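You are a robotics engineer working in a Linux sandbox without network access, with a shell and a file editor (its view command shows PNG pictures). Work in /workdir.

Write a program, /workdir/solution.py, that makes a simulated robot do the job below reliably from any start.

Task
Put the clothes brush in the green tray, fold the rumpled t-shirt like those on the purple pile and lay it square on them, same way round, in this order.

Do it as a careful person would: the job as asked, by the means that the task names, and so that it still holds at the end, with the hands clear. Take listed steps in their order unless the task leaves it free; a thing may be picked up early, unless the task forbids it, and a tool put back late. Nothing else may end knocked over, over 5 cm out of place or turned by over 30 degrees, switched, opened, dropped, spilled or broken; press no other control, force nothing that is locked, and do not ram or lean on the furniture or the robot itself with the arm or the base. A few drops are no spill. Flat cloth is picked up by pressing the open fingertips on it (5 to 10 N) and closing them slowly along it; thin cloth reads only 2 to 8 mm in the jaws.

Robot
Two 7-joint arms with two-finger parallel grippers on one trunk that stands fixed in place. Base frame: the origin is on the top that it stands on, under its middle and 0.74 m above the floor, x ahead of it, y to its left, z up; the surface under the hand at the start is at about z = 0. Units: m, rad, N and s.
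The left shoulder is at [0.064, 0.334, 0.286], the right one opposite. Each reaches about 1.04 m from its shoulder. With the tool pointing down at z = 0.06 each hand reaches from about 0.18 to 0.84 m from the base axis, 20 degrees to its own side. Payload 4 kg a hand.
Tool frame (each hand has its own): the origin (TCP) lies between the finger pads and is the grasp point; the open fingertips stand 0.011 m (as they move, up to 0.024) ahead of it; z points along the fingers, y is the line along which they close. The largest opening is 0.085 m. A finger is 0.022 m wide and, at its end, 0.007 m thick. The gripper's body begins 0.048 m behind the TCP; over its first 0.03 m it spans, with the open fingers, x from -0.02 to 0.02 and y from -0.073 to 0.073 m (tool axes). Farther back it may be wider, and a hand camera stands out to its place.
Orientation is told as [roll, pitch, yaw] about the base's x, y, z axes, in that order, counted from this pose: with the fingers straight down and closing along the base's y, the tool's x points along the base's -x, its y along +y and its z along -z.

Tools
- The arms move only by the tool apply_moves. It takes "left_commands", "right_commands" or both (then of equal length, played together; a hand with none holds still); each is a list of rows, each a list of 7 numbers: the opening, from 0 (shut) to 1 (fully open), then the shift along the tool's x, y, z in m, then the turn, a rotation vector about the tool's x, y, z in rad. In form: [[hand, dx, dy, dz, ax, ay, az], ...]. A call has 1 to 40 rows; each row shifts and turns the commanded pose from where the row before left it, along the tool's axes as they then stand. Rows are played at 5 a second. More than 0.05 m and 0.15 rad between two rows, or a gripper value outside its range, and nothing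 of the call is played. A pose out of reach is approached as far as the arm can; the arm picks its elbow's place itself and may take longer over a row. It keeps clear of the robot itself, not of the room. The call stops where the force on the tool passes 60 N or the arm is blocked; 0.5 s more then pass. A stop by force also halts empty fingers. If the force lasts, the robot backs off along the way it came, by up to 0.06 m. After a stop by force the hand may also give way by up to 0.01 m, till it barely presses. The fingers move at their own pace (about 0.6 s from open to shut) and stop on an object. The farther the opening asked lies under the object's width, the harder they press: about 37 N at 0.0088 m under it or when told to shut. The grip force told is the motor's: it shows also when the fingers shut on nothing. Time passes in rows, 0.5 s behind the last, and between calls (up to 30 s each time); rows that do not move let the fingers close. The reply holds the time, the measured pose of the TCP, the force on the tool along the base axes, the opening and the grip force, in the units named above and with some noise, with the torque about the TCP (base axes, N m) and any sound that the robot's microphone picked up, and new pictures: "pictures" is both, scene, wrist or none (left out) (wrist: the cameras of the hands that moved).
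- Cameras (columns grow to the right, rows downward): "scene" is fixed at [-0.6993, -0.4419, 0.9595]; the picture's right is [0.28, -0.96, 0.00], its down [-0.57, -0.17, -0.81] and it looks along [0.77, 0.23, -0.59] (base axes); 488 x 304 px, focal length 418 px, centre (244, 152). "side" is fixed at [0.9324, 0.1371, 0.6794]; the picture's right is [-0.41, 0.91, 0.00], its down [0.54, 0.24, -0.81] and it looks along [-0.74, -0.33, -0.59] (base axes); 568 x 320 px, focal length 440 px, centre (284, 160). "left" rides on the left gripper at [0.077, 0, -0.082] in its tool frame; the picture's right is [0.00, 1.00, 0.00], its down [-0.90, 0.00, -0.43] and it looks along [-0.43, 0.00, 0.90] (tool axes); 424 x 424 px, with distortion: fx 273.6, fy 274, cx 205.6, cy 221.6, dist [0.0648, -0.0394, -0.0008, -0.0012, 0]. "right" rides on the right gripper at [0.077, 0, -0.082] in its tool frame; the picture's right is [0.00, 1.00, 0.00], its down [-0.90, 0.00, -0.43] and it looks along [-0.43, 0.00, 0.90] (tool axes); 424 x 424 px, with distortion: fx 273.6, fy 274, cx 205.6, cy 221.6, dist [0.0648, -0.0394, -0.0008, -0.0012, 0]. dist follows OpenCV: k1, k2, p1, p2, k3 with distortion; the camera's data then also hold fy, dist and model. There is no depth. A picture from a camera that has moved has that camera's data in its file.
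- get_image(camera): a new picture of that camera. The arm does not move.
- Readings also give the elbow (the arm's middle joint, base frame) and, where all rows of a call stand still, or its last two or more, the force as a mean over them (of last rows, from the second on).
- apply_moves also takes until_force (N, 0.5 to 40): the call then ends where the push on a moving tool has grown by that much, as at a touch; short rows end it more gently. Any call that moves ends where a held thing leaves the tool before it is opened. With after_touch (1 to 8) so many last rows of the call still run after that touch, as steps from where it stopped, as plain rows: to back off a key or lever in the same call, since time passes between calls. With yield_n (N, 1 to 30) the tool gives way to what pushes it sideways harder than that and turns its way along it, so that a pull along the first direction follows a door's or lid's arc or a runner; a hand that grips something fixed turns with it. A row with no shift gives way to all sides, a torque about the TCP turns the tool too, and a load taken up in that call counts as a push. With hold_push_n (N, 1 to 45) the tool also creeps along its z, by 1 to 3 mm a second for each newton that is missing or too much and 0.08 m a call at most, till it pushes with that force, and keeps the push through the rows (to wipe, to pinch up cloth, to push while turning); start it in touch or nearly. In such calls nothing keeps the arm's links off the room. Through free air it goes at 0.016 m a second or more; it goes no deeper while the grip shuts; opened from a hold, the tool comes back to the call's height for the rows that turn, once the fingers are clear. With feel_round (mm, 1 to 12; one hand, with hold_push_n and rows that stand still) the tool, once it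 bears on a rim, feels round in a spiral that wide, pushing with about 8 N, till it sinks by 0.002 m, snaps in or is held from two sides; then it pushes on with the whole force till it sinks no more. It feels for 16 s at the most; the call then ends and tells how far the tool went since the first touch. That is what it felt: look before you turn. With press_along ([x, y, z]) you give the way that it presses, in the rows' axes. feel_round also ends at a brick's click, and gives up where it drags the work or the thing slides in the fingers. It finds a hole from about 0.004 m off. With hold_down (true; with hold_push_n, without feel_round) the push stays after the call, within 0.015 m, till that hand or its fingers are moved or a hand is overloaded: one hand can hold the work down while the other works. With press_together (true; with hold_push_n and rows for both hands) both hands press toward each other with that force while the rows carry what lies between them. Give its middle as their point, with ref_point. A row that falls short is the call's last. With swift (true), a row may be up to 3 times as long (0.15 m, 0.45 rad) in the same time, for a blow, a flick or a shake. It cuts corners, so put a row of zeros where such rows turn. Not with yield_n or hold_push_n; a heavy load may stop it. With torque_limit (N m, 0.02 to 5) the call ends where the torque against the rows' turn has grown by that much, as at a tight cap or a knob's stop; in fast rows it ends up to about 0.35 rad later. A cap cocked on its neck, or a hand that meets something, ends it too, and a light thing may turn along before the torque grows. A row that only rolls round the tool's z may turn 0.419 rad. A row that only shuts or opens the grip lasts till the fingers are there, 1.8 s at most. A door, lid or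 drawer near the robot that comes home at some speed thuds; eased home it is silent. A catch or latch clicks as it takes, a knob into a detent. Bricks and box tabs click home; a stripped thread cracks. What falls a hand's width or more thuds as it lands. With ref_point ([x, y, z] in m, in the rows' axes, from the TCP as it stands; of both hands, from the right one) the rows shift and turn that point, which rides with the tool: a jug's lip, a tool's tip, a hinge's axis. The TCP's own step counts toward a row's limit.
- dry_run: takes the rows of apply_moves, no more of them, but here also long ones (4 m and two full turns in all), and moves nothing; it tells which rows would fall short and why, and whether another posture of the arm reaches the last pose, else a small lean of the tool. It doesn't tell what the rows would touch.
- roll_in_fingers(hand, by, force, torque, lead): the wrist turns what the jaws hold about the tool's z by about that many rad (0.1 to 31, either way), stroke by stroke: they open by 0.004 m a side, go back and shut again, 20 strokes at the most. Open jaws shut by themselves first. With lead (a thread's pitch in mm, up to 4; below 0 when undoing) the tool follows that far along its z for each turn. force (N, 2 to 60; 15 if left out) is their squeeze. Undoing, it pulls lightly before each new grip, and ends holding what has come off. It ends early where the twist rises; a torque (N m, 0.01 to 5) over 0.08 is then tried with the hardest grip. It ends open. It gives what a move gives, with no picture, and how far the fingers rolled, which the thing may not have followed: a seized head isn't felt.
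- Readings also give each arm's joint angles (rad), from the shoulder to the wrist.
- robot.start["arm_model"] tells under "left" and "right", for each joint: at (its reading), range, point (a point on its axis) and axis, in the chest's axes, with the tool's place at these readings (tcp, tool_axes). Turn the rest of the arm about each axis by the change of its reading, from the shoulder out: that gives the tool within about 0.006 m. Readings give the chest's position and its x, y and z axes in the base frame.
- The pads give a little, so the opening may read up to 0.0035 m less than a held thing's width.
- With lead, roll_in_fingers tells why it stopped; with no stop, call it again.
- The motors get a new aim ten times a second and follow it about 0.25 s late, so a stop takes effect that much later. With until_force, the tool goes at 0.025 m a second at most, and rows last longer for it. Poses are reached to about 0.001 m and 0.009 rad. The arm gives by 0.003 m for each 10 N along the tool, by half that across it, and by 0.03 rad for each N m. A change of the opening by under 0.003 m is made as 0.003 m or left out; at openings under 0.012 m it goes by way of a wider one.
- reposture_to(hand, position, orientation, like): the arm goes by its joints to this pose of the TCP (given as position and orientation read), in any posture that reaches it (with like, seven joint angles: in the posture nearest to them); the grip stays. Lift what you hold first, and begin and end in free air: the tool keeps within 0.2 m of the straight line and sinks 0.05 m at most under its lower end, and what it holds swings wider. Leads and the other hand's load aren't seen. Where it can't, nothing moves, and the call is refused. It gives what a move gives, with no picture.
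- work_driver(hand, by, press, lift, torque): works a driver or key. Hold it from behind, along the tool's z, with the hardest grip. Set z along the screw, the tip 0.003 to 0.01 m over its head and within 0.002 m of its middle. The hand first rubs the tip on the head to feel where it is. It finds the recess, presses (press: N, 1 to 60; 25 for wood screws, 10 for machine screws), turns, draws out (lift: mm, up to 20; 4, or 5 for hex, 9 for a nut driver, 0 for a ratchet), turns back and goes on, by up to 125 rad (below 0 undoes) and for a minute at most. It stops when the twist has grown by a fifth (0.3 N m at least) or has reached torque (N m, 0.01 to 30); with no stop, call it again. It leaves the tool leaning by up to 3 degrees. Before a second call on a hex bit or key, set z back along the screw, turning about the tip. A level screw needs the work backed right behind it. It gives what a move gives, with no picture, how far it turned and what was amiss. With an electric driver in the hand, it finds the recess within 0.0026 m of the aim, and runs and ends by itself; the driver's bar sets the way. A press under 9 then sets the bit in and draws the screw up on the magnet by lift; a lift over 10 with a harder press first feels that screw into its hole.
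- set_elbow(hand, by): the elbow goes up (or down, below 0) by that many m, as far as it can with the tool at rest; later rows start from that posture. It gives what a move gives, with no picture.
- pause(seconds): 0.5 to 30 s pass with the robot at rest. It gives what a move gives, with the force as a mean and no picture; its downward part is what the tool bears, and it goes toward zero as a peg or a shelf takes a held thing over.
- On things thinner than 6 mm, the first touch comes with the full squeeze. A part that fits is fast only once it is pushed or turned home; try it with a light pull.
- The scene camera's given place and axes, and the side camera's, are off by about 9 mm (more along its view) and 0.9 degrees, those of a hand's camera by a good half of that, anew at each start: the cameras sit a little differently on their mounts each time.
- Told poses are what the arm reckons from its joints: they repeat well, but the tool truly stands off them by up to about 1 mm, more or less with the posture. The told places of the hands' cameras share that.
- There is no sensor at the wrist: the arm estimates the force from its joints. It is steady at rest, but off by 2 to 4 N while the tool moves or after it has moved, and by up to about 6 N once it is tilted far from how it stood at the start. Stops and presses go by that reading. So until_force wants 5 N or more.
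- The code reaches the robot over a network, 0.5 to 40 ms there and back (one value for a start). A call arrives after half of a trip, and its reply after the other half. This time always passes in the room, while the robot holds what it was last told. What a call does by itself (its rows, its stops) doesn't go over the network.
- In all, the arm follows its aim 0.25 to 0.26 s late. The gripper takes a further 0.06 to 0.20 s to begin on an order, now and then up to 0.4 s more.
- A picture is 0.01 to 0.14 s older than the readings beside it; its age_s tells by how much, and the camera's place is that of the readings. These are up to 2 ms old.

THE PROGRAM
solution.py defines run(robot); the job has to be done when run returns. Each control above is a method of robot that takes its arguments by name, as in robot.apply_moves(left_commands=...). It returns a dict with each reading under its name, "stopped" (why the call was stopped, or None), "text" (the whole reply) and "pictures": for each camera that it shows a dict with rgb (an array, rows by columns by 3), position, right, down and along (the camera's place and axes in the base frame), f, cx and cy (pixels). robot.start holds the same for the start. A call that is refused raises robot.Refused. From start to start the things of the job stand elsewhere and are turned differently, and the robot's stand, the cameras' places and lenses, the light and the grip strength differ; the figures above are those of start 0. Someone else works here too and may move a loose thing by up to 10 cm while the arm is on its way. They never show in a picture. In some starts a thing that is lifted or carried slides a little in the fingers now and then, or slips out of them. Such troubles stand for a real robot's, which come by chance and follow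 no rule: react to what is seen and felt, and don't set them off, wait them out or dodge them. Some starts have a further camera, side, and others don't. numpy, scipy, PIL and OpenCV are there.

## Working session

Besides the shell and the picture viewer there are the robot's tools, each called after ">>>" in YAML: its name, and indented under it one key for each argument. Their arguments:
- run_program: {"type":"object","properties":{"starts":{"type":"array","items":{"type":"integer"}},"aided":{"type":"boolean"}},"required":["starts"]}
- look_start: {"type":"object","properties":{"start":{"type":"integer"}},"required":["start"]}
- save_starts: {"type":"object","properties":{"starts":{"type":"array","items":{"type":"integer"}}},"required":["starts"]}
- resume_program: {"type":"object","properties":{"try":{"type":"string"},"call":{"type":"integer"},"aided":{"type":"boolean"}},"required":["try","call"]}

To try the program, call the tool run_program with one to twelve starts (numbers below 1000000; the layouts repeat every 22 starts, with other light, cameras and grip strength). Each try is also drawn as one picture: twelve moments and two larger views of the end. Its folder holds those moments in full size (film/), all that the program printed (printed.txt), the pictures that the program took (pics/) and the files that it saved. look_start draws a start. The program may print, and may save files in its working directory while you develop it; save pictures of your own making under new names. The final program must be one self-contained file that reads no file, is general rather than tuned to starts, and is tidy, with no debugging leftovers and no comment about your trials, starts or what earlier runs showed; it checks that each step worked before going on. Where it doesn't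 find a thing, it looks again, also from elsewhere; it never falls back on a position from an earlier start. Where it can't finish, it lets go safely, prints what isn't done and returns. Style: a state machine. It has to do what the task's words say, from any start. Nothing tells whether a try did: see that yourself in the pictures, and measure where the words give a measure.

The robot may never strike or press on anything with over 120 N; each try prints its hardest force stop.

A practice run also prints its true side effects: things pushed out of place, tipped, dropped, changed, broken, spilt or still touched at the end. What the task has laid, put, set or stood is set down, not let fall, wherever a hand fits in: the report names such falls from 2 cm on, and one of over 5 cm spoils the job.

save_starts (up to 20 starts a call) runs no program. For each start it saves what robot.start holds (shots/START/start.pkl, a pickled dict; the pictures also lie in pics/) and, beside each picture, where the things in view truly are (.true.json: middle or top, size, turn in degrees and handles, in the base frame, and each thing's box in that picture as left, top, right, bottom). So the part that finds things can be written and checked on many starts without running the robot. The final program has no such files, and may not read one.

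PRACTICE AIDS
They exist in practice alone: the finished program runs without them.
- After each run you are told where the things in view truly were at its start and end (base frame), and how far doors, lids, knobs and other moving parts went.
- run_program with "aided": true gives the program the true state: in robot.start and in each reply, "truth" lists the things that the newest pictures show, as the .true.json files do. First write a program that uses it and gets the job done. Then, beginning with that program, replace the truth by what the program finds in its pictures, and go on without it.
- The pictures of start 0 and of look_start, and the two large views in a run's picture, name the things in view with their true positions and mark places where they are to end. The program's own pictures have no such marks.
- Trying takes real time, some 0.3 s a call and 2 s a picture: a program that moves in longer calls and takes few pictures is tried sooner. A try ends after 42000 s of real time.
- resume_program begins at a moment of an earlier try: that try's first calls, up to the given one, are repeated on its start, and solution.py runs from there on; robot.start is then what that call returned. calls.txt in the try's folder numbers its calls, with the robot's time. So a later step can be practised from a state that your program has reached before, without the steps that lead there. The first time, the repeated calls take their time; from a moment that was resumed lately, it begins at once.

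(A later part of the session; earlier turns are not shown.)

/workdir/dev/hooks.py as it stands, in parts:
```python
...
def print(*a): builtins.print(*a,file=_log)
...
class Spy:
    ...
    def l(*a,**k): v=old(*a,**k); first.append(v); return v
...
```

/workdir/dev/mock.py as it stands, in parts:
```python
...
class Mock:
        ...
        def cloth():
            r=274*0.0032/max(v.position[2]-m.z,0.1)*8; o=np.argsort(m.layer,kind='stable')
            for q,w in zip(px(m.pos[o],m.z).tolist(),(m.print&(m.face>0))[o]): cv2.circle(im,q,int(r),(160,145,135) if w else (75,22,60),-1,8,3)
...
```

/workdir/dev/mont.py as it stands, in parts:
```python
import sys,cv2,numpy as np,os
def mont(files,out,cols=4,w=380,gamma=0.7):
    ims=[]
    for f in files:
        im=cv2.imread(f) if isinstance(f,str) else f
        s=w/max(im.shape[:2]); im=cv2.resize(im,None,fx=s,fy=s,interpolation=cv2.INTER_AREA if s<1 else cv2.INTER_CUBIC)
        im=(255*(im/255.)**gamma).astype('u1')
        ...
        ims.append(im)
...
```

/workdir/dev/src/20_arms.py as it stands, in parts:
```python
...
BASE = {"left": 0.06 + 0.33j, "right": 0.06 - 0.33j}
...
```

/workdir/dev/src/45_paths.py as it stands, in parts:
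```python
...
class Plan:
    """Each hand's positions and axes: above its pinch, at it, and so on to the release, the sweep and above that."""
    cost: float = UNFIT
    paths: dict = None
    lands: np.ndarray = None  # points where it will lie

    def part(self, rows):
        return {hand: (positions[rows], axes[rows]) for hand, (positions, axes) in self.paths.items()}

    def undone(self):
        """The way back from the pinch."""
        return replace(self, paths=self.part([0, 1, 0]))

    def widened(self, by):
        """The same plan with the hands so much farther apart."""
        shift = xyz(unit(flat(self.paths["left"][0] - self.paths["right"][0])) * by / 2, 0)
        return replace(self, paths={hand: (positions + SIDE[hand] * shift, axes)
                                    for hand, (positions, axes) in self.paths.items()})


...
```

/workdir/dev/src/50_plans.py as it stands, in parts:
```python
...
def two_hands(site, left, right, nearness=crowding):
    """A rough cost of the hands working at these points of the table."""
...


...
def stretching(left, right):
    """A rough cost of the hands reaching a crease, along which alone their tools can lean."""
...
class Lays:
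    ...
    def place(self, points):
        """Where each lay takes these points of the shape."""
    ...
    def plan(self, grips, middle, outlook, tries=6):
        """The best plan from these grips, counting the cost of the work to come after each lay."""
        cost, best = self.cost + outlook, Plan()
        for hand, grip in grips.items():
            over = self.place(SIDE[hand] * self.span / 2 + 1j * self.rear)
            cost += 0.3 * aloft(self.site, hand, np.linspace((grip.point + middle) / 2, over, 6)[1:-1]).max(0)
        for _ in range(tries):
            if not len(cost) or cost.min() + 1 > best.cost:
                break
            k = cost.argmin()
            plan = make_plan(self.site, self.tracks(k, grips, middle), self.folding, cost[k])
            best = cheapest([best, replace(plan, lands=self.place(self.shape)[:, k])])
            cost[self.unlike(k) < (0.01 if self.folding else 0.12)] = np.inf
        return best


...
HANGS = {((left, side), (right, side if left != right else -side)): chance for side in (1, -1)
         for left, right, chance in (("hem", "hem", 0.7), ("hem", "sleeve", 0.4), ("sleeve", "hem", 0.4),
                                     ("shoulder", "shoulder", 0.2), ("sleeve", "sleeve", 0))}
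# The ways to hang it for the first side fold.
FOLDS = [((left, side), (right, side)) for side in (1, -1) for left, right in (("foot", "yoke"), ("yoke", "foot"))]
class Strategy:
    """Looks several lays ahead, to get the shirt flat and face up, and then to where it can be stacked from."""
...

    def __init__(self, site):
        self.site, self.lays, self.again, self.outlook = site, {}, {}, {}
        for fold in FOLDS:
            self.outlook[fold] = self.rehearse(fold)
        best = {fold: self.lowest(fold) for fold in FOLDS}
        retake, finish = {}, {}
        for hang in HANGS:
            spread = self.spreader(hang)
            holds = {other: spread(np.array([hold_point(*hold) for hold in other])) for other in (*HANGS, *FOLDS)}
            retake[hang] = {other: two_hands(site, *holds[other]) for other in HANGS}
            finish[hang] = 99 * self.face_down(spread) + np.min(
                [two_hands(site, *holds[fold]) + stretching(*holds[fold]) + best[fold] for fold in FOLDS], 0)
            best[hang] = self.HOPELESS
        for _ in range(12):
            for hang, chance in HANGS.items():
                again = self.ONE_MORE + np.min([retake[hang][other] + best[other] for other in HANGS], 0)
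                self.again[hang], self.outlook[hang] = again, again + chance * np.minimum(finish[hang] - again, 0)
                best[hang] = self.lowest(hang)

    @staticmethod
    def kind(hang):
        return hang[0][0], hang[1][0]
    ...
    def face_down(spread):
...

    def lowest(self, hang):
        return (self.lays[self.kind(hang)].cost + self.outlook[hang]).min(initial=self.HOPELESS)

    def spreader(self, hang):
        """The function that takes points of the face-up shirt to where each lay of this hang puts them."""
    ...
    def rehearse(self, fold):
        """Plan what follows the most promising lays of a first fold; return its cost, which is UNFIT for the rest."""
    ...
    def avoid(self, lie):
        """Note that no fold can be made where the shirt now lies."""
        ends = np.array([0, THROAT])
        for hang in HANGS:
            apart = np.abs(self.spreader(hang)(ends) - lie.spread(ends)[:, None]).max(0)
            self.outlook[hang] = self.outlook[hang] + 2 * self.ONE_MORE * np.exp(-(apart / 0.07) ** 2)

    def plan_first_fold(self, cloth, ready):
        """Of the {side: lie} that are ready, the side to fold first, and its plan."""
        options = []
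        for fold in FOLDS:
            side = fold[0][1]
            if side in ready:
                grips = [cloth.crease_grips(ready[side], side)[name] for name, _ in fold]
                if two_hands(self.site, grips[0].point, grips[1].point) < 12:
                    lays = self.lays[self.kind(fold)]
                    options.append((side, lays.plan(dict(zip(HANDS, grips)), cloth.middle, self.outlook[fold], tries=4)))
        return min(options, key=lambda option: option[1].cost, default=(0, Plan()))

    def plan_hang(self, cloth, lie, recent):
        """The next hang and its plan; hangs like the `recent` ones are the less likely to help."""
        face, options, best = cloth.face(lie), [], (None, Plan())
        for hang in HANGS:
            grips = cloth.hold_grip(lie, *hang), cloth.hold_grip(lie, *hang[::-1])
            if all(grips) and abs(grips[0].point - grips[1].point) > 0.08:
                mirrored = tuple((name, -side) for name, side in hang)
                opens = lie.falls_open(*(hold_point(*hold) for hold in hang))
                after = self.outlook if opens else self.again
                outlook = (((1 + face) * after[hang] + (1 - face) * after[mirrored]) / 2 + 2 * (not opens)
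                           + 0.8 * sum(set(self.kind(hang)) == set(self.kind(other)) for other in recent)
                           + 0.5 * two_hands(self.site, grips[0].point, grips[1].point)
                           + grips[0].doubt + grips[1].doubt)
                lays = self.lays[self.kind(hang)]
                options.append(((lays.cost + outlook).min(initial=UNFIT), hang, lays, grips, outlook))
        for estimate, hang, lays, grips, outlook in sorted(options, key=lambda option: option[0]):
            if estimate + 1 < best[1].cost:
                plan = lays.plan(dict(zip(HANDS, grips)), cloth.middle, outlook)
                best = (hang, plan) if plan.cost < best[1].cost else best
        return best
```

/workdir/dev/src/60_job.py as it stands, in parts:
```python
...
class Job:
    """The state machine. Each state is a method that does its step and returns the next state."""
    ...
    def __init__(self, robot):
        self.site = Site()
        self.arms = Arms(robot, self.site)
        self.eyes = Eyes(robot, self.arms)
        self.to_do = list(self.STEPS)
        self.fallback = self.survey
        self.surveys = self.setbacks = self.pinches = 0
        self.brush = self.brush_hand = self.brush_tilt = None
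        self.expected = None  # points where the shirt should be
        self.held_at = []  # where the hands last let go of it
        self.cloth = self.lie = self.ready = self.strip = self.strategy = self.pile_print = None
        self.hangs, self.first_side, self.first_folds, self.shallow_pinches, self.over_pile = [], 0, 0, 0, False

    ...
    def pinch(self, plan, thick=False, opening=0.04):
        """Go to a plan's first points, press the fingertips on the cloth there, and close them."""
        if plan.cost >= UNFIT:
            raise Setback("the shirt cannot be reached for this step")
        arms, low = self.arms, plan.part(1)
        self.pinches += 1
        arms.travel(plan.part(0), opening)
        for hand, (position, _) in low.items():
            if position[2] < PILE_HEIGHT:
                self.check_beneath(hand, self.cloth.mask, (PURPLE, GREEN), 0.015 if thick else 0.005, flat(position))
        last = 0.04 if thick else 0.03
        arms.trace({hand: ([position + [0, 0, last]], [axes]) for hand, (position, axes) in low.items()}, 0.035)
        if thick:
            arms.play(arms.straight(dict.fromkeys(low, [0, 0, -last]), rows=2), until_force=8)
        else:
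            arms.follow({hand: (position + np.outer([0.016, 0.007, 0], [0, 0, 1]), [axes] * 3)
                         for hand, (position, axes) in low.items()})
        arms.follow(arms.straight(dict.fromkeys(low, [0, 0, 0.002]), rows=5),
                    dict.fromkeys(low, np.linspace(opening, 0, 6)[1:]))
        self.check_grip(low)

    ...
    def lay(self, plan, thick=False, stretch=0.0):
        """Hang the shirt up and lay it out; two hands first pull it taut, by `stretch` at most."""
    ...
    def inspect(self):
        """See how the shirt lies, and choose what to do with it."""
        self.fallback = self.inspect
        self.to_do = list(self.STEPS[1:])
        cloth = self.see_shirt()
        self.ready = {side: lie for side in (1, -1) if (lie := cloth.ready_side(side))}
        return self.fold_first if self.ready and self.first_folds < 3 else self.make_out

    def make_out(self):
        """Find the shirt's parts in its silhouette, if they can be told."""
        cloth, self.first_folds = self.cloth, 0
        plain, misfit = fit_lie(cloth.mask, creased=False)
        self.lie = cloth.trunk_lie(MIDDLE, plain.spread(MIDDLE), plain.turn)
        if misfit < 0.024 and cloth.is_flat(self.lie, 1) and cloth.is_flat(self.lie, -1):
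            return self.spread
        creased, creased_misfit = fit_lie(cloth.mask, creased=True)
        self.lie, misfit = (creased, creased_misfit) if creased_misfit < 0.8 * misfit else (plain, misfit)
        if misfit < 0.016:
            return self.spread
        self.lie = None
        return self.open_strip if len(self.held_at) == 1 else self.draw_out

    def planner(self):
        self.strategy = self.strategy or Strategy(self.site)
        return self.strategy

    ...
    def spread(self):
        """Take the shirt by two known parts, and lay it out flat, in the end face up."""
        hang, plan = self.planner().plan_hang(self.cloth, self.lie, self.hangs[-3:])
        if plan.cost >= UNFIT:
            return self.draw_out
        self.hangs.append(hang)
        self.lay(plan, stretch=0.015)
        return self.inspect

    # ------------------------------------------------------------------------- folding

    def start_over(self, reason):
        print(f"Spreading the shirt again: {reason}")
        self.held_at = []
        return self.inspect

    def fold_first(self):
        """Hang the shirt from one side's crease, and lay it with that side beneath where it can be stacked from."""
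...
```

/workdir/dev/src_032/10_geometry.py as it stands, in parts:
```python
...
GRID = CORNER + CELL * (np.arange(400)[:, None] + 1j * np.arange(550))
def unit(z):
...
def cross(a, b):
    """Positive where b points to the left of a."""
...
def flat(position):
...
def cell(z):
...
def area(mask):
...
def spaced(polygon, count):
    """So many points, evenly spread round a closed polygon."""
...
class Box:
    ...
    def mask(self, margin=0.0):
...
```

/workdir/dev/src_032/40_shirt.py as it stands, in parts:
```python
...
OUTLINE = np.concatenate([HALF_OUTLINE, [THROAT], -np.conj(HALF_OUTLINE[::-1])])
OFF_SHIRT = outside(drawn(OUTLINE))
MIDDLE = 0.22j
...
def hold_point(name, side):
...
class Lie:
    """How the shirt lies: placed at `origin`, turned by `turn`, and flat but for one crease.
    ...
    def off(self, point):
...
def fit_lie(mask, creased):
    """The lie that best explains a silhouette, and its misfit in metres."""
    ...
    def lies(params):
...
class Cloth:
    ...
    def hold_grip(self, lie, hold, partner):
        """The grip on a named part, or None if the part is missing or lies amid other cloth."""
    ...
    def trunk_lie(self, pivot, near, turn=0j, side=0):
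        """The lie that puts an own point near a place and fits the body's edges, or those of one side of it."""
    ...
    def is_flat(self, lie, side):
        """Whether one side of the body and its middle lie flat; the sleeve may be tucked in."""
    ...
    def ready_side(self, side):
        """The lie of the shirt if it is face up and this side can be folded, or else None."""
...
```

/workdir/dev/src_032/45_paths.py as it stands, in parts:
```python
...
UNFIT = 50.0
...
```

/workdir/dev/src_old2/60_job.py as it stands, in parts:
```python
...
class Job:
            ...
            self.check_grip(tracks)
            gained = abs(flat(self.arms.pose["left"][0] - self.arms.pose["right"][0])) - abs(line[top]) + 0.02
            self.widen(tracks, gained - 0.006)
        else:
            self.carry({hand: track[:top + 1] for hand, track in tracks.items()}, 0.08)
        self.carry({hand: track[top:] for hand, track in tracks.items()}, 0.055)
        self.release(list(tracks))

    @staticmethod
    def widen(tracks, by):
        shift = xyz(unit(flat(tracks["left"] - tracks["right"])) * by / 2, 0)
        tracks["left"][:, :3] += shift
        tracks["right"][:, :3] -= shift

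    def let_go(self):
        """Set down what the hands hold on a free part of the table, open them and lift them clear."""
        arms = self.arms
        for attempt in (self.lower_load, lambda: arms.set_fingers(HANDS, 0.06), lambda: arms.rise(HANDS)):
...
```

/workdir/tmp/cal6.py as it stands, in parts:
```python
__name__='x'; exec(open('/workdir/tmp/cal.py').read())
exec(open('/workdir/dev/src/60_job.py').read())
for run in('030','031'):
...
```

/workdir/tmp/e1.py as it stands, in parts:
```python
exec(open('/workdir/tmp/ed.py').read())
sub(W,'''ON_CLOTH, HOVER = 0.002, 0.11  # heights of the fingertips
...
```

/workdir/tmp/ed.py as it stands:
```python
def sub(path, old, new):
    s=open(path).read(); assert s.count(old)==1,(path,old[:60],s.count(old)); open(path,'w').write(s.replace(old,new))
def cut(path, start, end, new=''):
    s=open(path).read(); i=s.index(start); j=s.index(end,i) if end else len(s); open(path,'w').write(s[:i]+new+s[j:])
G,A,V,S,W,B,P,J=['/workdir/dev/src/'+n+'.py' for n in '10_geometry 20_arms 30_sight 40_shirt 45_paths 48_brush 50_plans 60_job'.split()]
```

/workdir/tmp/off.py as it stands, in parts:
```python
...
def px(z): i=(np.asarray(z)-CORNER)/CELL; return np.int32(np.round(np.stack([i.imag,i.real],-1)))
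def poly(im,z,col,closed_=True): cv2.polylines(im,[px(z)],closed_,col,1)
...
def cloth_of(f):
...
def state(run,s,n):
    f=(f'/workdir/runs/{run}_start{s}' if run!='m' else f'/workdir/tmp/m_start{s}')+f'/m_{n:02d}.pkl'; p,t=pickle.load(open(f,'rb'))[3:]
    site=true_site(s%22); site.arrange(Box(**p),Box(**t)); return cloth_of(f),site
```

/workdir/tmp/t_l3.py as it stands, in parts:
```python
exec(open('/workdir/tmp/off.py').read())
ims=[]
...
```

View /workdir/tmp/a.png

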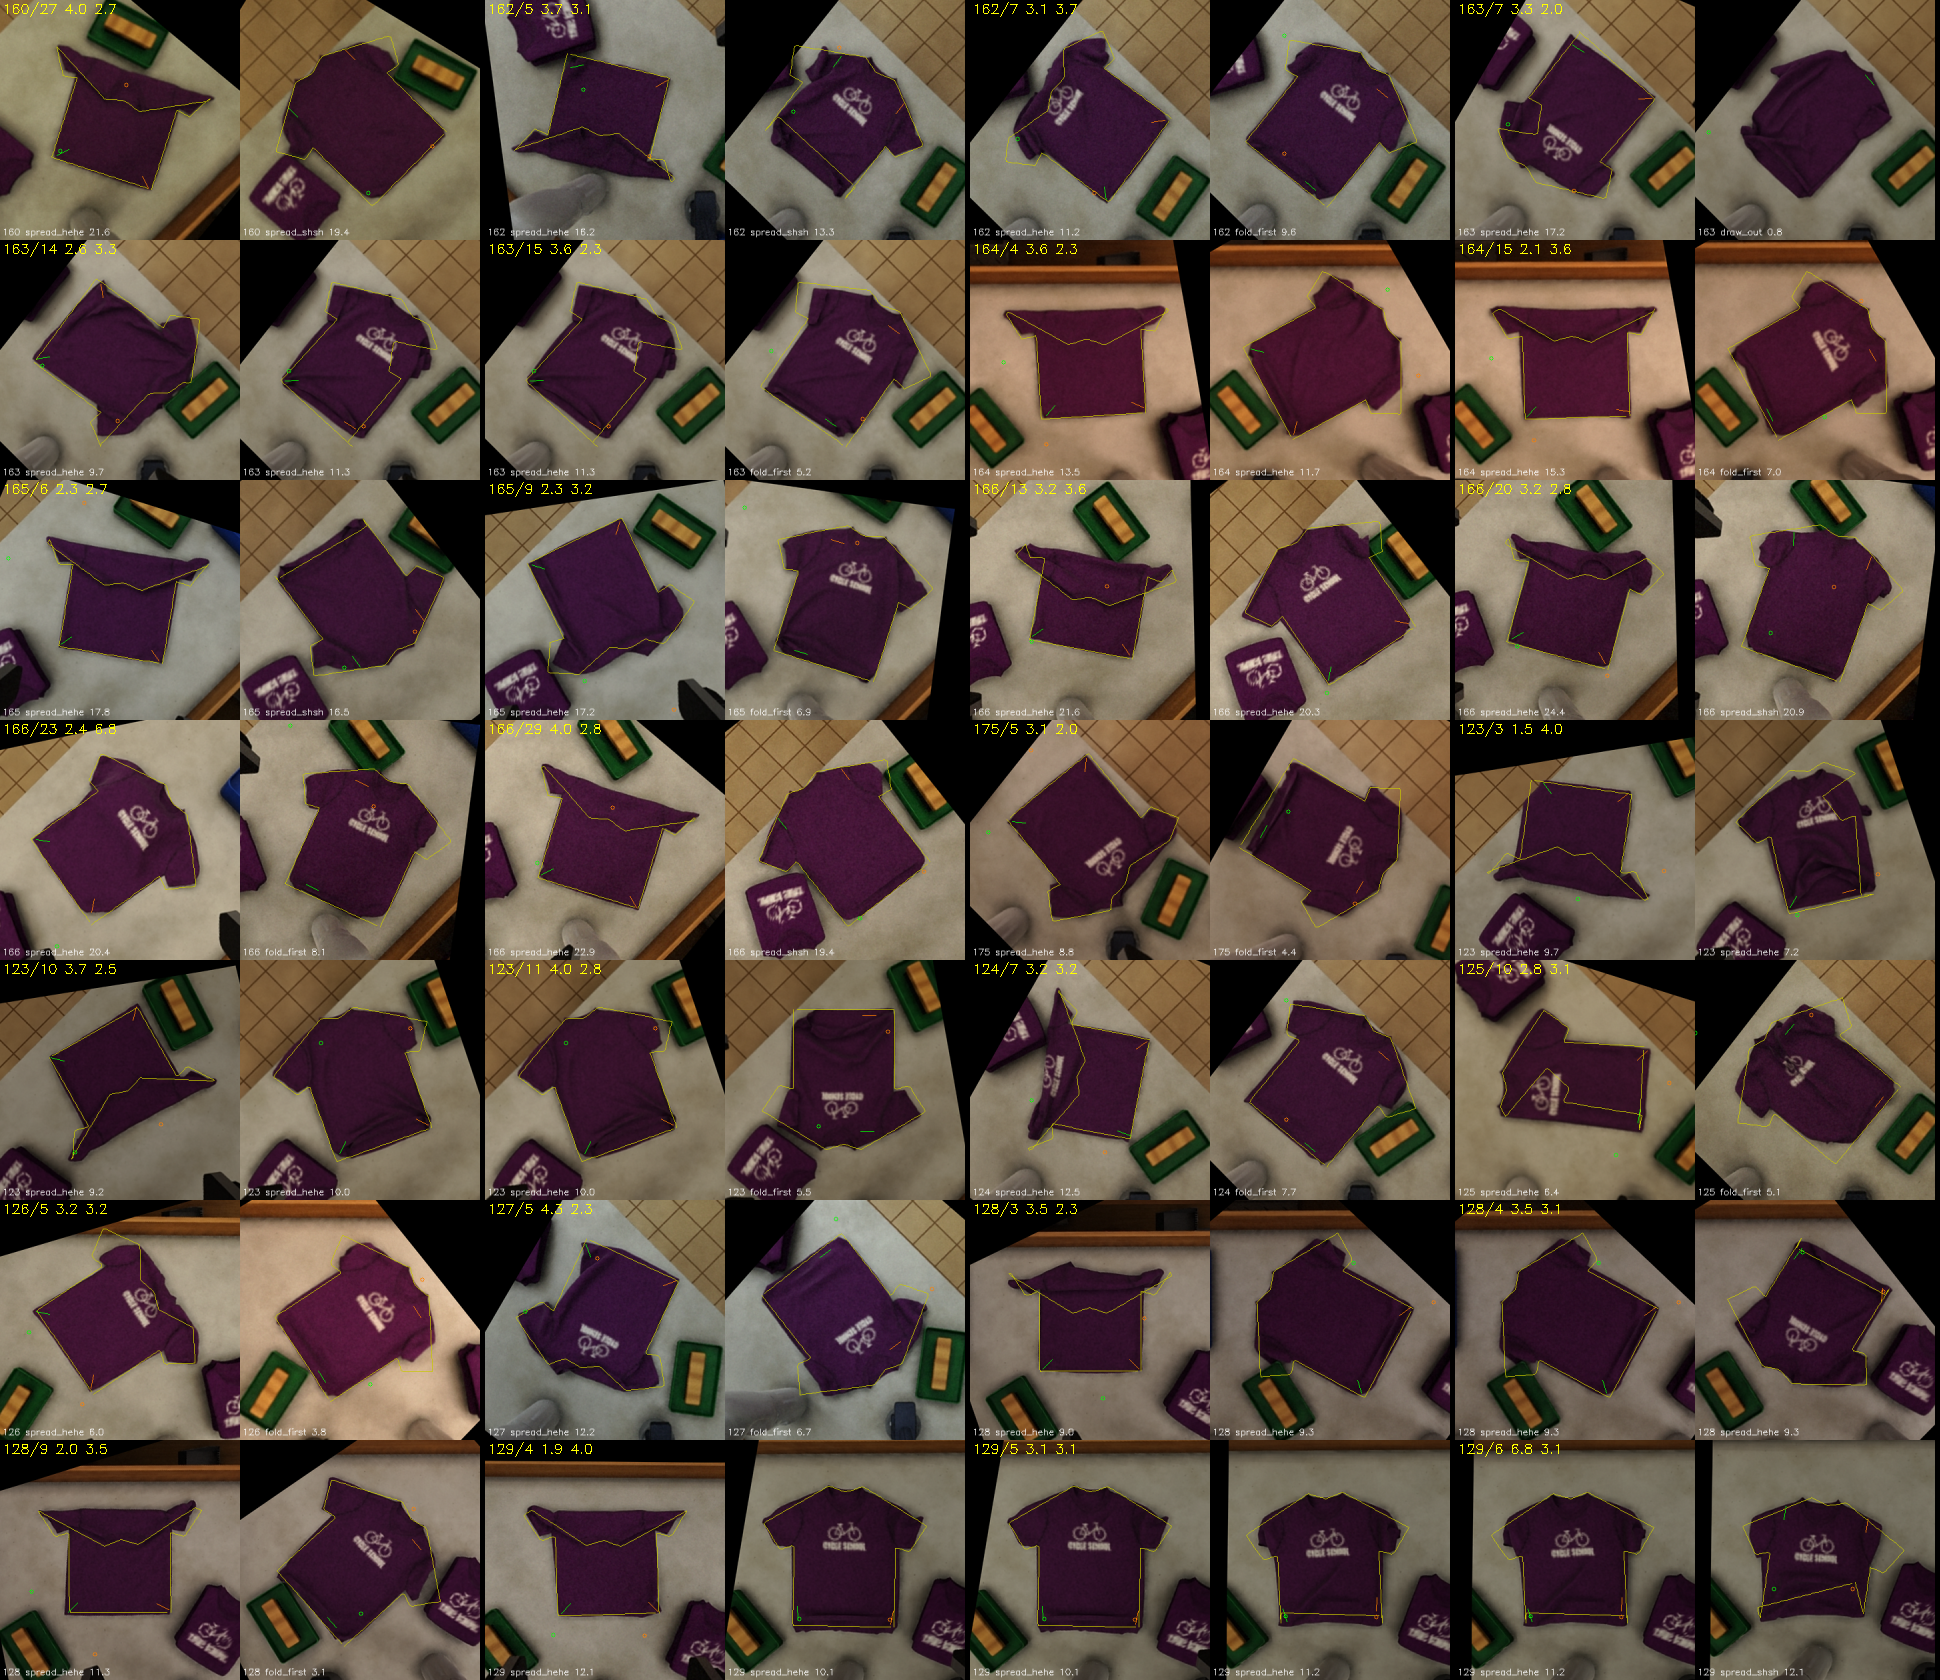

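```bash
cd /workdir && cat > tmp/t_hh.py <<'E'
import re,glob,numpy as np
Q={'155':{3:0,9:2,11:0,19:1,21:1,23:1,24:2},'156':{7:2},'158':{4:0,9:0,10:0,12:2},'159':{3:0,8:2,10:0,12:0,22:1},'160':{14:1,15:2,19:0,27:2},'162':{5:0,7:2},'163':{7:0,14:1,15:2},'164':{4:2,15:2},'165':{6:1,9:2},'166':{13:2,20:2,23:2,29:2},'175':{5:2},
 '123':{3:0,10:1,11:2},'124':{7:2},'126':{5:2},'127':{5:2},'128':{3:1,4:1,9:2},'129':{4:2,5:1,6:1}}
R=[]
for s,q in Q.items():
    L=open(glob.glob(f'/workdir/runs/03[12]_start{s}/log.txt')[0]).read()
    for n,g in q.items():
        a,b=L.split(f'picture {n} ')[:2]; b=b.split('\npicture ')[0]
        c=lambda t:complex(*map(float,t.split(',')))
        pl=re.findall(r'plan \w+ \((.*?)\) -> \((.*?)\) lean (\S+) max (\S+) end (\S+)',a)[-2:]
        m0=c(re.findall(r'shirt area.*\((.*?)\)',a)[-1]); m1=c(re.findall(r'shirt area.*\((.*?)\)',b)[0])
        (l0,l1),(r0,r1)=[(c(p[0]),c(p[1])) for p in pl]; cr=lambda u,v:(np.conj(u)*v).imag
        s0,s1=np.sign(cr(l0-r0,m0-r0)),np.sign(cr(l1-r1,m1-r1))
        ls=[l for l in b.split('\n') if l.startswith('   t') and ' w' in l]; k=[i for i,l in enumerate(ls) if ' n5 ' in l][0]
        w=re.findall(r' w([\d.]+)',ls[k+1]); st=ls[k+2]; F=re.findall(r'F\[(.*?)\]',st)
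        P=[[np.array(list(map(float,x.split()))) for x in re.findall(r'[lr] \[(.*?)\]',l)] for l in ls[k+1:k+3]]
        R.append((g,'%s/%d'%(s,n),'flip' if s0!=s1 else 'same','%+d%+d'%(s0,s1),'turn %4.0f'%np.degrees(np.angle((l1-r1)/(l0-r0))),'span0 %.0f'%(1e3*abs(l0-r0)),'w',*w,'stretch %3.0f'%(1e3*(np.linalg.norm(P[1][0]-P[1][1])-np.linalg.norm(P[0][0]-P[0][1]))),'STOP' if 'stopped' in st else '    ','lean',*['%s/%s/%s'%p[2:] for p in pl],'rows',*[re.findall(r' n(\d+)',l)[0] for l in ls[k+1:k+5]]))
for r in sorted(R): print(*r)
E
python3 tmp/t_hh.py
```

```text
0 123/3 flip +1-1 turn   25 span0 229 w 1.5 4.0 stretch  26 STOP lean 0.16/0.85/0.20 0.00/0.84/0.24 rows 8 3 20 1
0 155/11 same -1-1 turn  -13 span0 225 w 3.5 4.8 stretch  13 STOP lean 0.00/0.90/0.20 0.14/0.73/0.63 rows 10 3 22 1
0 155/3 flip -1+1 turn  -61 span0 247 w 2.9 4.8 stretch  39 STOP lean 0.04/0.26/0.19 0.01/0.71/0.00 rows 9 3 29 1
0 158/10 same -1-1 turn   -3 span0 230 w 1.7 2.8 stretch  45 STOP lean 0.05/0.30/0.26 0.02/1.10/0.20 rows 9 3 22 1
0 158/4 flip +1-1 turn   76 span0 243 w 3.1 3.6 stretch  20 STOP lean 0.00/0.43/0.36 0.00/1.10/0.20 rows 10 4 24 1
0 158/9 flip +1-1 turn   92 span0 278 w 3.1 2.0 stretch  54 STOP lean 0.00/0.44/0.17 0.00/1.10/0.20 rows 9 3 25 1
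0 159/10 flip +1-1 turn  -12 span0 253 w 2.7 2.0 stretch  31 STOP lean 0.00/0.67/0.29 0.00/0.20/0.20 rows 9 3 19 1
0 159/12 same -1-1 turn   -2 span0 249 w 6.5 3.6 stretch  59 STOP lean 0.17/0.81/0.34 0.00/0.26/0.20 rows 8 3 21 1
0 159/3 flip +1-1 turn  -56 span0 247 w 6.5 2.4 stretch  13 STOP lean 0.20/0.85/0.10 0.00/0.30/0.20 rows 10 3 21 1
0 160/19 same -1-1 turn  112 span0 269 w 2.7 2.7 stretch  55      lean 0.29/0.99/0.20 0.14/0.88/0.20 rows 9 3 27 1
0 162/5 flip +1-1 turn  -33 span0 259 w 3.7 3.1 stretch  28 STOP lean 0.03/0.80/0.35 0.00/0.40/0.20 rows 11 3 24 1
0 163/7 flip +1-1 turn   -9 span0 252 w 3.3 2.0 stretch  30 STOP lean 0.00/0.64/0.34 0.00/0.24/0.20 rows 10 3 19 1
1 123/10 flip +1-1 turn  -13 span0 269 w 3.7 2.5 stretch  61      lean 0.10/0.85/0.20 0.00/0.84/0.24 rows 8 3 19 1
1 128/3 same -1-1 turn   62 span0 261 w 3.5 2.3 stretch  58 STOP lean 0.00/0.37/0.20 0.15/0.86/0.00 rows 8 3 24 1
1 128/4 flip -1+1 turn  -85 span0 263 w 3.5 3.1 stretch  42 STOP lean 0.00/0.33/0.25 0.00/0.51/0.20 rows 8 3 24 1
1 129/5 same -1-1 turn    3 span0 283 w 3.1 3.1 stretch  58      lean 0.25/0.65/0.27 0.00/0.90/0.20 rows 8 3 22 1
1 129/6 same -1-1 turn   -7 span0 277 w 6.8 3.1 stretch  60      lean 0.40/0.65/0.27 0.00/0.90/0.20 rows 8 3 22 1
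1 155/19 same -1-1 turn   22 span0 235 w 3.3 4.4 stretch  36 STOP lean 0.13/0.90/0.42 0.00/0.55/0.53 rows 9 3 28 1
1 155/21 flip +1-1 turn   -0 span0 256 w 3.5 3.5 stretch  46 STOP lean 0.17/0.90/0.20 0.00/0.55/0.53 rows 8 3 19 1
1 155/23 same -1-1 turn  -13 span0 227 w 3.3 3.3 stretch  16 STOP lean 0.00/0.90/0.20 0.16/0.73/0.63 rows 10 3 22 1
1 159/22 same +1+1 turn   99 span0 252 w 5.3 2.4 stretch  34 STOP lean 0.00/0.78/0.23 0.00/0.40/0.32 rows 8 3 26 1
1 160/14 same -1-1 turn   -1 span0 263 w 2.1 2.7 stretch  38 STOP lean 0.10/1.45/0.42 0.28/0.85/0.40 rows 9 3 26 1
1 163/14 flip +1-1 turn  -85 span0 266 w 2.6 3.3 stretch  57      lean 0.18/0.62/0.39 0.01/0.38/0.20 rows 9 3 24 1
1 165/6 flip -1+1 turn   46 span0 271 w 2.3 2.7 stretch  43 STOP lean 0.00/0.90/0.22 0.12/0.35/0.04 rows 9 3 21 1
2 123/11 flip -1+1 turn   -9 span0 252 w 4.0 2.8 stretch  51 STOP lean 0.10/0.36/0.17 0.08/0.16/0.00 rows 8 3 18 1
2 124/7 same -1-1 turn -114 span0 269 w 3.2 3.2 stretch  58      lean 0.07/0.61/0.37 0.00/0.66/0.66 rows 8 3 27 1
2 126/5 same -1-1 turn    1 span0 254 w 3.2 3.2 stretch  53 STOP lean 0.00/1.13/0.00 0.12/0.26/0.25 rows 9 3 21 1
2 127/5 same +1+1 turn   58 span0 263 w 4.3 2.3 stretch  59      lean 0.00/0.75/0.16 0.00/0.17/0.03 rows 8 3 25 1
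2 128/9 same -1-1 turn  -45 span0 270 w 2.0 3.5 stretch  58      lean 0.00/0.95/0.24 0.23/0.45/0.43 rows 8 3 22 1
2 129/4 same -1-1 turn   -2 span0 262 w 1.9 4.0 stretch  60      lean 0.17/0.69/0.44 0.00/0.93/0.20 rows 8 3 20 1
2 155/24 same -1-1 turn   10 span0 227 w 4.0 3.3 stretch  35 STOP lean 0.00/0.90/0.20 0.47/0.61/0.53 rows 10 3 22 1
2 155/9 flip -1+1 turn   11 span0 277 w 2.0 3.5 stretch  60      lean 0.13/0.82/0.25 0.30/0.42/0.20 rows 9 3 27 1
2 156/7 same +1+1 turn  -87 span0 276 w 3.3 1.9 stretch  57      lean 0.00/0.75/0.63 0.00/0.72/0.20 rows 9 3 26 1
2 158/12 same +1+1 turn   -7 span0 268 w 3.6 2.8 stretch  39 STOP lean 0.06/0.32/0.20 0.09/0.49/0.26 rows 8 3 21 1
2 159/8 same -1-1 turn -103 span0 261 w 4.1 2.0 stretch  45 STOP lean 0.21/0.67/0.49 0.20/0.50/0.20 rows 9 3 26 1
2 160/15 same -1-1 turn   -1 span0 252 w 3.6 4.0 stretch  13 STOP lean 0.47/1.31/0.00 0.30/0.60/0.43 rows 9 3 21 1
2 160/27 same -1-1 turn   65 span0 264 w 4.0 2.7 stretch  45 STOP lean 0.20/0.64/0.20 0.28/0.94/0.20 rows 9 3 28 1
2 162/7 same -1-1 turn  -89 span0 269 w 3.1 3.7 stretch  55 STOP lean 0.19/0.64/0.37 0.01/0.66/0.66 rows 8 3 25 1
2 163/15 same -1-1 turn    1 span0 222 w 3.6 2.3 stretch  17 STOP lean 0.26/0.78/0.39 0.00/0.31/0.20 rows 10 3 22 1
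2 164/15 same -1-1 turn  -63 span0 277 w 2.1 3.6 stretch  54 STOP lean 0.00/1.28/0.00 0.48/0.49/0.41 rows 10 3 24 1
2 164/4 same -1-1 turn  -67 span0 262 w 3.6 2.3 stretch  44 STOP lean 0.00/1.29/0.00 0.22/0.49/0.41 rows 8 3 24 1
2 165/9 flip +1-1 turn  -44 span0 266 w 2.3 3.2 stretch  58      lean 0.12/1.47/0.20 0.00/0.58/0.34 rows 9 3 24 1
2 166/13 same -1-1 turn   47 span0 270 w 3.2 3.6 stretch  60      lean 0.00/0.56/0.00 0.21/0.97/0.21 rows 8 3 26 1
2 166/20 same -1-1 turn   -3 span0 260 w 3.2 2.8 stretch  38 STOP lean 0.00/1.21/0.20 0.31/0.58/0.37 rows 9 3 23 1
2 166/23 same -1-1 turn   35 span0 246 w 2.4 6.8 stretch  26 STOP lean 0.05/1.21/0.20 0.23/0.61/0.47 rows 9 3 21 1
2 166/29 same -1-1 turn   56 span0 273 w 4.0 2.8 stretch  46 STOP lean 0.00/0.56/0.00 0.33/0.97/0.21 rows 9 3 28 1
2 175/5 same +1+1 turn   21 span0 265 w 3.1 2.0 stretch  56 STOP lean 0.15/0.28/0.23 0.00/0.45/0.36 rows 8 3 20 1
```

```bash
cd /workdir && cat > tmp/t_kinds.py <<'E'
exec(open('/workdir/tmp/off.py').read())
import re,os,collections
R=[]
for d in sorted(glob.glob('/workdir/runs/03[012]_start*')):
    L=open(d+'/log.txt').read(); prev=''
    for n,kind in re.findall(r'^picture (\d+) (\S+)',L,flags=re.M):
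        n=int(n); pk,prev=prev,kind.replace('spread_','')
        if not kind.startswith('spread'): continue
        a,b=L.split(f'picture {n} ')[:2]; b=b.split('\npicture ')[0]
        if re.search(r'^\w+: ',b,flags=re.M) or not os.path.exists(f'{d}/m_{n+1:02d}.pkl'): continue
        c=lambda t:complex(*map(float,t.split(',')))
        pl=re.findall(r'plan \w+ \((.*?)\) -> \((.*?)\)',a)[-2:]
        try: c0,c1=cloth_of(f'{d}/m_{n:02d}.pkl'),cloth_of(f'{d}/m_{n+1:02d}.pkl')
        except Exception as e: continue
        (l0,l1),(r0,r1)=[(c(p[0]),c(p[1])) for p in pl]
        flip=np.sign(cross(l0-r0,c0.middle-r0))!=np.sign(cross(l1-r1,c1.middle-r1))
        ready=sum(c1.ready_side(s) is not None for s in(1,-1)); k=kind[7:].replace('slhe','hesl')
        R.append(dict(d=d,n=n,kind=k,prev=pk.replace('slhe','hesl'),flip=flip,up=area(c1.emblem)>8e-4,ready=ready,area=area(c1.mask),a0=area(c0.mask),next=re.findall(r'^picture %d (\S+)'%(n+1),L,flags=re.M)))
pickle.dump(R,open('/workdir/tmp/kinds.pkl','wb'))
def tab(key):
    T=collections.defaultdict(list)
    for r in R: T[key(r)].append(r)
    for k in sorted(T): v=T[k]; u=[r for r in v if r['up']]; print(k,'n',len(v),'up',len(u),'ready',sum(r['ready']>0 for r in u),'both',sum(r['ready']>1 for r in u),'F',sum(r['next']==['fold_first'] for r in u),'area %.3f'%np.mean([r['area'] for r in v]))
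tab(lambda r:(r['kind'],bool(r['flip']))); print(); tab(lambda r:(r['kind'],r['prev'][:4],bool(r['flip'])))
E
python3 tmp/t_kinds.py
```

```text
('hehe', False) n 64 up 50 ready 33 both 28 F 26 area 0.128
('hehe', True) n 35 up 26 ready 9 both 9 F 9 area 0.125
('hesl', False) n 31 up 25 ready 14 both 12 F 9 area 0.128
('hesl', True) n 12 up 9 ready 2 both 2 F 1 area 0.118
('shsh', False) n 21 up 18 ready 7 both 4 F 4 area 0.126
('shsh', True) n 24 up 14 ready 4 both 4 F 2 area 0.126
('slsl', False) n 20 up 2 ready 0 both 0 F 0 area 0.112
('slsl', True) n 17 up 0 ready 0 both 0 F 0 area 0.107

('hehe', 'bad', False) n 4 up 4 ready 1 both 1 F 3 area 0.124
('hehe', 'hehe', False) n 14 up 13 ready 7 both 5 F 6 area 0.122
('hehe', 'hehe', True) n 9 up 8 ready 2 both 2 F 2 area 0.123
('hehe', 'hesl', False) n 7 up 7 ready 2 both 2 F 2 area 0.126
('hehe', 'hesl', True) n 1 up 1 ready 0 both 0 F 0 area 0.096
('hehe', 'open', False) n 7 up 2 ready 2 both 2 F 1 area 0.127
('hehe', 'open', True) n 7 up 6 ready 1 both 1 F 1 area 0.119
('hehe', 'shsh', False) n 15 up 14 ready 11 both 9 F 9 area 0.125
('hehe', 'shsh', True) n 10 up 8 ready 3 both 3 F 3 area 0.126
('hehe', 'slsl', False) n 17 up 10 ready 10 both 9 F 5 area 0.136
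('hehe', 'slsl', True) n 8 up 3 ready 3 both 3 F 3 area 0.132
('hesl', 'bad', False) n 8 up 8 ready 6 both 5 F 5 area 0.137
('hesl', 'draw', False) n 1 up 0 ready 0 both 0 F 0 area 0.091
('hesl', 'fold', False) n 1 up 1 ready 1 both 1 F 1 area 0.139
('hesl', 'hehe', False) n 2 up 2 ready 2 both 2 F 1 area 0.136
('hesl', 'hehe', True) n 2 up 2 ready 0 both 0 F 0 area 0.123
('hesl', 'hesl', False) n 6 up 5 ready 2 both 1 F 1 area 0.124
('hesl', 'hesl', True) n 1 up 1 ready 0 both 0 F 0 area 0.128
('hesl', 'open', False) n 10 up 7 ready 1 both 1 F 0 area 0.122
('hesl', 'open', True) n 7 up 5 ready 1 both 1 F 0 area 0.113
('hesl', 'shsh', False) n 2 up 2 ready 2 both 2 F 1 area 0.141
('hesl', 'shsh', True) n 2 up 1 ready 1 both 1 F 1 area 0.127
('hesl', 'slsl', False) n 1 up 0 ready 0 both 0 F 0 area 0.119
('shsh', 'hehe', False) n 8 up 7 ready 2 both 0 F 1 area 0.125
('shsh', 'hehe', True) n 10 up 6 ready 1 both 1 F 0 area 0.127
('shsh', 'hesl', False) n 4 up 4 ready 3 both 2 F 2 area 0.131
('shsh', 'hesl', True) n 5 up 2 ready 0 both 0 F 0 area 0.121
('shsh', 'open', False) n 5 up 4 ready 0 both 0 F 0 area 0.128
('shsh', 'open', True) n 8 up 5 ready 3 both 3 F 2 area 0.127
('shsh', 'shsh', False) n 4 up 3 ready 2 both 2 F 1 area 0.122
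('shsh', 'slsl', True) n 1 up 1 ready 0 both 0 F 0 area 0.130
('slsl', 'draw', False) n 1 up 0 ready 0 both 0 F 0 area 0.118
('slsl', 'draw', True) n 2 up 0 ready 0 both 0 F 0 area 0.093
('slsl', 'hesl', False) n 2 up 2 ready 0 both 0 F 0 area 0.111
('slsl', 'hesl', True) n 5 up 0 ready 0 both 0 F 0 area 0.109
('slsl', 'open', False) n 7 up 0 ready 0 both 0 F 0 area 0.108
('slsl', 'open', True) n 10 up 0 ready 0 both 0 F 0 area 0.108
('slsl', 'slsl', False) n 10 up 0 ready 0 both 0 F 0 area 0.113
```

```bash
cd /workdir && cat > tmp/e2.py <<'E'
exec(open('/workdir/tmp/ed.py').read())
sub(W,'''    lands: np.ndarray = None  # points where it will lie
''','''    lands: np.ndarray = None  # points where the cloth will lie
    lay: int = None  # which of the possible lays it is
''')
sub(P,"replace(plan, lands=self.place(self.shape)[:, k])","replace(plan, lands=self.place(self.shape)[:, k], lay=k)")
sub(P,'''("hem", "hem", 0.7), ("hem", "sleeve", 0.4), ("sleeve", "hem", 0.4),
                                     ("shoulder", "shoulder", 0.2), ("sleeve", "sleeve", 0))}
''','''("hem", "hem", 0.7), ("hem", "sleeve", 0.5), ("sleeve", "hem", 0.5),
                                     ("shoulder", "shoulder", 0.3), ("sleeve", "sleeve", 0))}
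TURNED_OVER = 0.45  # the share of that chance that is left if the lay also turns the shirt over
''')
cut(P,'    def __init__(self, site):\n        self.site, self.lays, self.again','    @staticmethod\n    def kind','''    def __init__(self, site):
        self.site, self.lays = site, {}
        self.rest = {fold: self.rehearse(fold) for fold in FOLDS}  # the cost of the work that follows each lay
        self.gain = {}  # what is saved of it by the chance of the shirt lying flat
        best_fold = {fold: self.lowest(fold, self.rest[fold]) for fold in FOLDS}
        retake, finish, down = {}, {}, {}
        for hang in HANGS:
            spread = self.spreader(hang)
            holds = {other: spread(np.array([hold_point(*hold) for hold in other])) for other in (*HANGS, *FOLDS)}
            retake[hang], down[hang] = {other: two_hands(site, *holds[other]) for other in HANGS}, self.face_down(spread)
            finish[hang] = 99 * down[hang] + np.min(
                [two_hands(site, *holds[fold]) + stretching(*holds[fold]) + best_fold[fold] for fold in FOLDS], 0)
        best = dict.fromkeys(HANGS, (self.HOPELESS, self.HOPELESS))  # from face down, and from face up
        for _ in range(12):
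            for hang, chance in HANGS.items():
                rest = self.ONE_MORE + np.min([retake[hang][other] + np.where(down[hang], *best[other])
                                               for other in HANGS], 0)
                self.rest[hang], self.gain[hang] = rest, chance * np.maximum(rest - finish[hang], 0)
                best[hang] = [self.lowest(hang, rest - share * self.gain[hang]) for share in (TURNED_OVER, 1)]

''')
sub(P,'''    def lowest(self, hang):
        return (self.lays[self.kind(hang)].cost + self.outlook[hang]).min(initial=self.HOPELESS)
''','''    def lowest(self, hang, outlook):
        return (self.lays[self.kind(hang)].cost + outlook).min(initial=self.HOPELESS)
''')
sub(P,"            self.outlook[hang] = self.outlook[hang] + 2 * self.ONE_MORE * np.exp(-(apart / 0.07) ** 2)","            self.gain[hang] = self.gain[hang] * (1 - np.exp(-(apart / 0.09) ** 2))")
sub(P,"cloth.middle, self.outlook[fold], tries=4)","cloth.middle, self.rest[fold], tries=4)")
sub(P,'''    def plan_hang(self, cloth, lie, recent):
        """The next hang and its plan; hangs like the `recent` ones are the less likely to help."""
        face, options, best = cloth.face(lie), [], (None, Plan())
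''','''    def plan_hang(self, cloth, lie, face, recent):
        """The next hang and its plan; hangs like the `recent` ones are the less likely to help."""
        options, best = [], (None, Plan())
''')
sub(P,'''                after = self.outlook if opens else self.again
                outlook = (((1 + face) * after[hang] + (1 - face) * after[mirrored]) / 2 + 2 * (not opens)
''','''                outlook = ((1 + face) / 2 * (self.rest[hang] - opens * self.gain[hang])
                           + (1 - face) / 2 * (self.rest[mirrored] - opens * TURNED_OVER * self.gain[mirrored])
                           + 2 * (not opens)
''')
s=open(P).read().rstrip('\n')+'''

    def outcome(self, hang, plan):
        """The lie that this plan should leave, and whether it turns the shirt over."""
        spread = self.spreader(hang)
        middle, up = spread(MIDDLE + np.array([0, 0.01j]))[:, plan.lay]
        turn = unit(up - middle) / 1j
        return Lie(middle - turn * MIDDLE, turn), self.face_down(spread)[plan.lay]


'''; open(P,'w').write(s)
cut(J,'    def make_out(self):','    def planner(self)','''    def make_out(self):
        """Find the shirt's parts in its silhouette, or else from how it was laid."""
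        cloth, self.first_folds = self.cloth, 0
        plain, misfit = fit_lie(cloth.mask, creased=False)
        self.lies = [cloth.trunk_lie(MIDDLE, plain.spread(MIDDLE), plain.turn)]
        if not (misfit < 0.024 and cloth.is_flat(self.lies[0], 1) and cloth.is_flat(self.lies[0], -1)):
            creased, creased_misfit = fit_lie(cloth.mask, creased=True)
            lie, misfit = (creased, creased_misfit) if creased_misfit < 0.8 * misfit else (plain, misfit)
            self.lies = [lie] if misfit < 0.016 else []
            if self.laid and area(cloth.mask) > 0.7 * area(OFF_SHIRT < 0):
                self.lies.insert(int(misfit < 0.012), cloth.trunk_lie(MIDDLE, self.laid.spread(MIDDLE), self.laid.turn))
        if self.lies:
            return self.spread
        return self.open_strip if len(self.held_at) == 1 else self.draw_out

''')
cut(J,'        hang, plan = self.planner().plan_hang','    # ------------------------------------------------------------------------- folding','''        for self.lie in self.lies:
            face = self.cloth.face(self.lie) or self.face
            hang, plan = self.planner().plan_hang(self.cloth, self.lie, face, self.hangs[-3:])
            if plan.cost < UNFIT:
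                self.hangs.append(hang)
                self.lay(plan, stretch=0.015)
                self.laid, turned_over = self.strategy.outcome(hang, plan)
                self.face = -face if turned_over else face
                return self.inspect
        return self.draw_out

''')
sub(J,"        self.pinches += 1\n","        self.pinches, self.laid, self.face = self.pinches + 1, None, 0\n")
sub(J,"        self.cloth = self.lie = self.ready","        self.laid, self.face = None, 0  # how they laid it out, and its upper side: 1 the front, -1 the back, 0 unknown\n        self.cloth = self.lies = self.lie = self.ready")
E
python3 tmp/e2.py && cat > tmp/t_dec.py <<'E'
# offline decisions: run/start/n ...
exec(open('/workdir/tmp/off.py').read()); exec(open('/workdir/dev/src/60_job.py').read())
import re
ST={}; ims=[]
def ab(h): return ''.join(n[:2] for n,_ in h)+'%+d'%h[0][1]
for a in sys.argv[1:]:
    run,s,n=a.split('/'); s=int(s); n=int(n); cloth,site=state(run,s,n); d=f'/workdir/runs/{run}_start{s}'
    if s not in ST: ST[s]=Strategy(site)
    j=Job.__new__(Job); j.cloth=cloth; j.site=site; j.strategy=st=ST[s]; j.held_at=[]; j.face=0; j.laid=None; j.hangs=[]
    L=open(d+'/log.txt').read(); pre=L.split(f'picture {n-1} ')[0]; kind=re.findall(r'^picture %d (\S+)'%(n-1),L,flags=re.M)[0]
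    if kind.startswith('spread'):
        c=lambda t:complex(*map(float,t.split(','))); (l,r)=[c(p) for p in re.findall(r'plan \w+ \(.*?\) -> \((.*?)\)',pre)[-2:]]
        h=[h for h in HANGS if ab(h)[:4]==kind[7:]][0]; lays=st.lays[st.kind(h)]; line=unit(l-r); back=1j*line*np.sign(cross(line,cloth.middle-r))
        k=np.argmin(np.abs(lays.end-(l+r)/2+0.015*back)+0.2*np.abs(lays.line-line)+0.2*np.abs(lays.back-back)); j.laid=st.outcome(h,Plan(lay=k))[0]; j.hangs=[h]
    ready={side:lie for side in(1,-1) if (lie:=cloth.ready_side(side))}
    out='ready %d '%len(ready)+('F %.1f '%st.plan_first_fold(cloth,ready)[1].cost if ready else '')
    nx=j.make_out().__name__; im=np.zeros(GRID.shape+(3,),'u1'); im[site.surface]=170; im[site.pile.mask()]=(100,30,100); im[site.tray.mask()]=(40,160,40); im[cloth.mask]=(140,30,140); im[cloth.emblem]=255
    for b in (0j,*BASE.values()): im[np.abs(GRID-b)<0.05]=0
    for i,lie in enumerate(j.lies):
        face=cloth.face(lie); hang,plan=st.plan_hang(cloth,lie,face,j.hangs); poly(im,lie.place(spaced(OUTLINE,120)),[(0,255,255),(255,255,0)][i])
        av=[ab(h)[:4] for h in HANGS if h[0][1]>0 and cloth.hold_grip(lie,*h) and cloth.hold_grip(lie,*h[::-1])]
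        out+='| face %d %s %s %.1f '%(face,av,ab(hang) if hang else None,plan.cost)
        if hang:
            o,t=st.outcome(hang,plan); out+='flip'*bool(t); poly(im,o.spread(OUTLINE),(255,0,0))
            for h,(P_,A_) in plan.paths.items(): cv2.circle(im,px(flat(P_[1])).tolist(),3,(0,255,0) if h=='left' else (0,128,255),1)
            break
    print(a,kind,nx,out,flush=True); i,k=cell(cloth.middle); i=int(np.clip(i,95,304)); k=int(np.clip(k,95,454)); im=cv2.resize(up(im[i-95:i+95,k-95:k+95]),None,fx=1.6,fy=1.6); cv2.putText(im,a,(2,13),0,0.45,(0,255,255),1); ims.append(im)
while len(ims)%6: ims.append(0*ims[0])
cv2.imwrite('/workdir/tmp/a.png',np.vstack([np.hstack(ims[i:i+6]) for i in range(0,len(ims),6)]))
E
time python3 tmp/t_dec.py 032/155/4 032/158/5 032/159/5 032/159/13 032/160/7 032/160/20 032/163/8 031/123/25 030/110/8 030/111/7 030/111/17 030/115/5 030/116/6 030/118/6 030/122/18 032/155/8 032/164/14 032/160/26 032/160/15 032/166/14 032/166/23 032/160/29 032/160/30 032/166/28
```

```text
032/155/4 spread_hehe spread ready 0 | face 1 ['hehe', 'shsh'] shsh+1 13.3 
032/158/5 spread_hehe spread ready 0 | face 1 [] None 50.0 
032/159/5 spread_shsh spread ready 0 | face -1 ['shsh'] hesl-1 18.6 flip
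032/159/13 spread_hehe spread ready 0 | face 1 ['hehe'] hehe-1 12.2 
032/160/7 spread_hesl spread ready 0 | face -1 ['shsh', 'slsl'] slsl-1 28.8 flip
032/160/20 spread_hehe spread ready 0 | face 1 ['hehe'] hehe-1 21.5 
032/163/8 spread_hehe spread ready 0 | face -1 ['shsh'] shsh-1 12.9 flip
031/123/25 spread_shsh spread ready 0 | face -1 ['hehe', 'shsh'] hehe+1 7.6 flip
030/110/8 spread_shsh spread ready 0 | face 1 ['shsh'] shsh+1 9.6 
030/111/7 spread_slhe spread ready 0 | face -1 [] None 50.0 
030/111/17 spread_hehe spread ready 0 | face 0 ['hehe'] hehe+1 20.2 flip
030/115/5 spread_shsh spread ready 0 | face -1 ['shsh'] shsh+1 18.6 flip
030/116/6 spread_hehe draw_out ready 0 
030/118/6 spread_hehe spread ready 0 | face 1 ['hehe'] hehe-1 11.3 
030/122/18 spread_shsh spread ready 0 | face 1 ['hehe', 'shsh'] shsh+1 21.4 
032/155/8 spread_slsl spread ready 0 | face 0 ['hehe', 'hesl', 'slhe', 'slsl'] hehe-1 15.9 
032/164/14 spread_slsl spread ready 0 | face 0 ['hehe', 'hesl', 'slhe', 'slsl'] hehe-1 15.0 
032/160/26 spread_slsl spread ready 0 | face 0 ['hehe', 'hesl', 'slhe', 'slsl'] hehe-1 23.4 
032/160/15 spread_hehe spread ready 2 F 50.0 | face 1 ['hehe', 'shsh'] hehe-1 21.4 
032/166/14 spread_hehe spread ready 2 F 38.8 | face 1 ['hehe', 'shsh'] hehe-1 20.3 
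032/166/23 spread_hesl spread ready 2 F 50.0 | face 1 ['hehe', 'hesl', 'slhe', 'shsh', 'slsl'] hesl+1 19.3 
032/160/29 spread_shsh spread ready 2 F 50.0 | face 1 ['hehe', 'shsh'] shsh+1 19.6 
032/160/30 spread_shsh spread ready 2 F 50.0 | face 1 ['shsh'] shsh+1 19.7 
032/166/28 spread_slsl spread ready 0 | face 0 ['hehe', 'hesl', 'slhe', 'slsl'] hehe-1 23.4 
real	4m39.102s
user	7m49.379s
sys	0m14.046s
```

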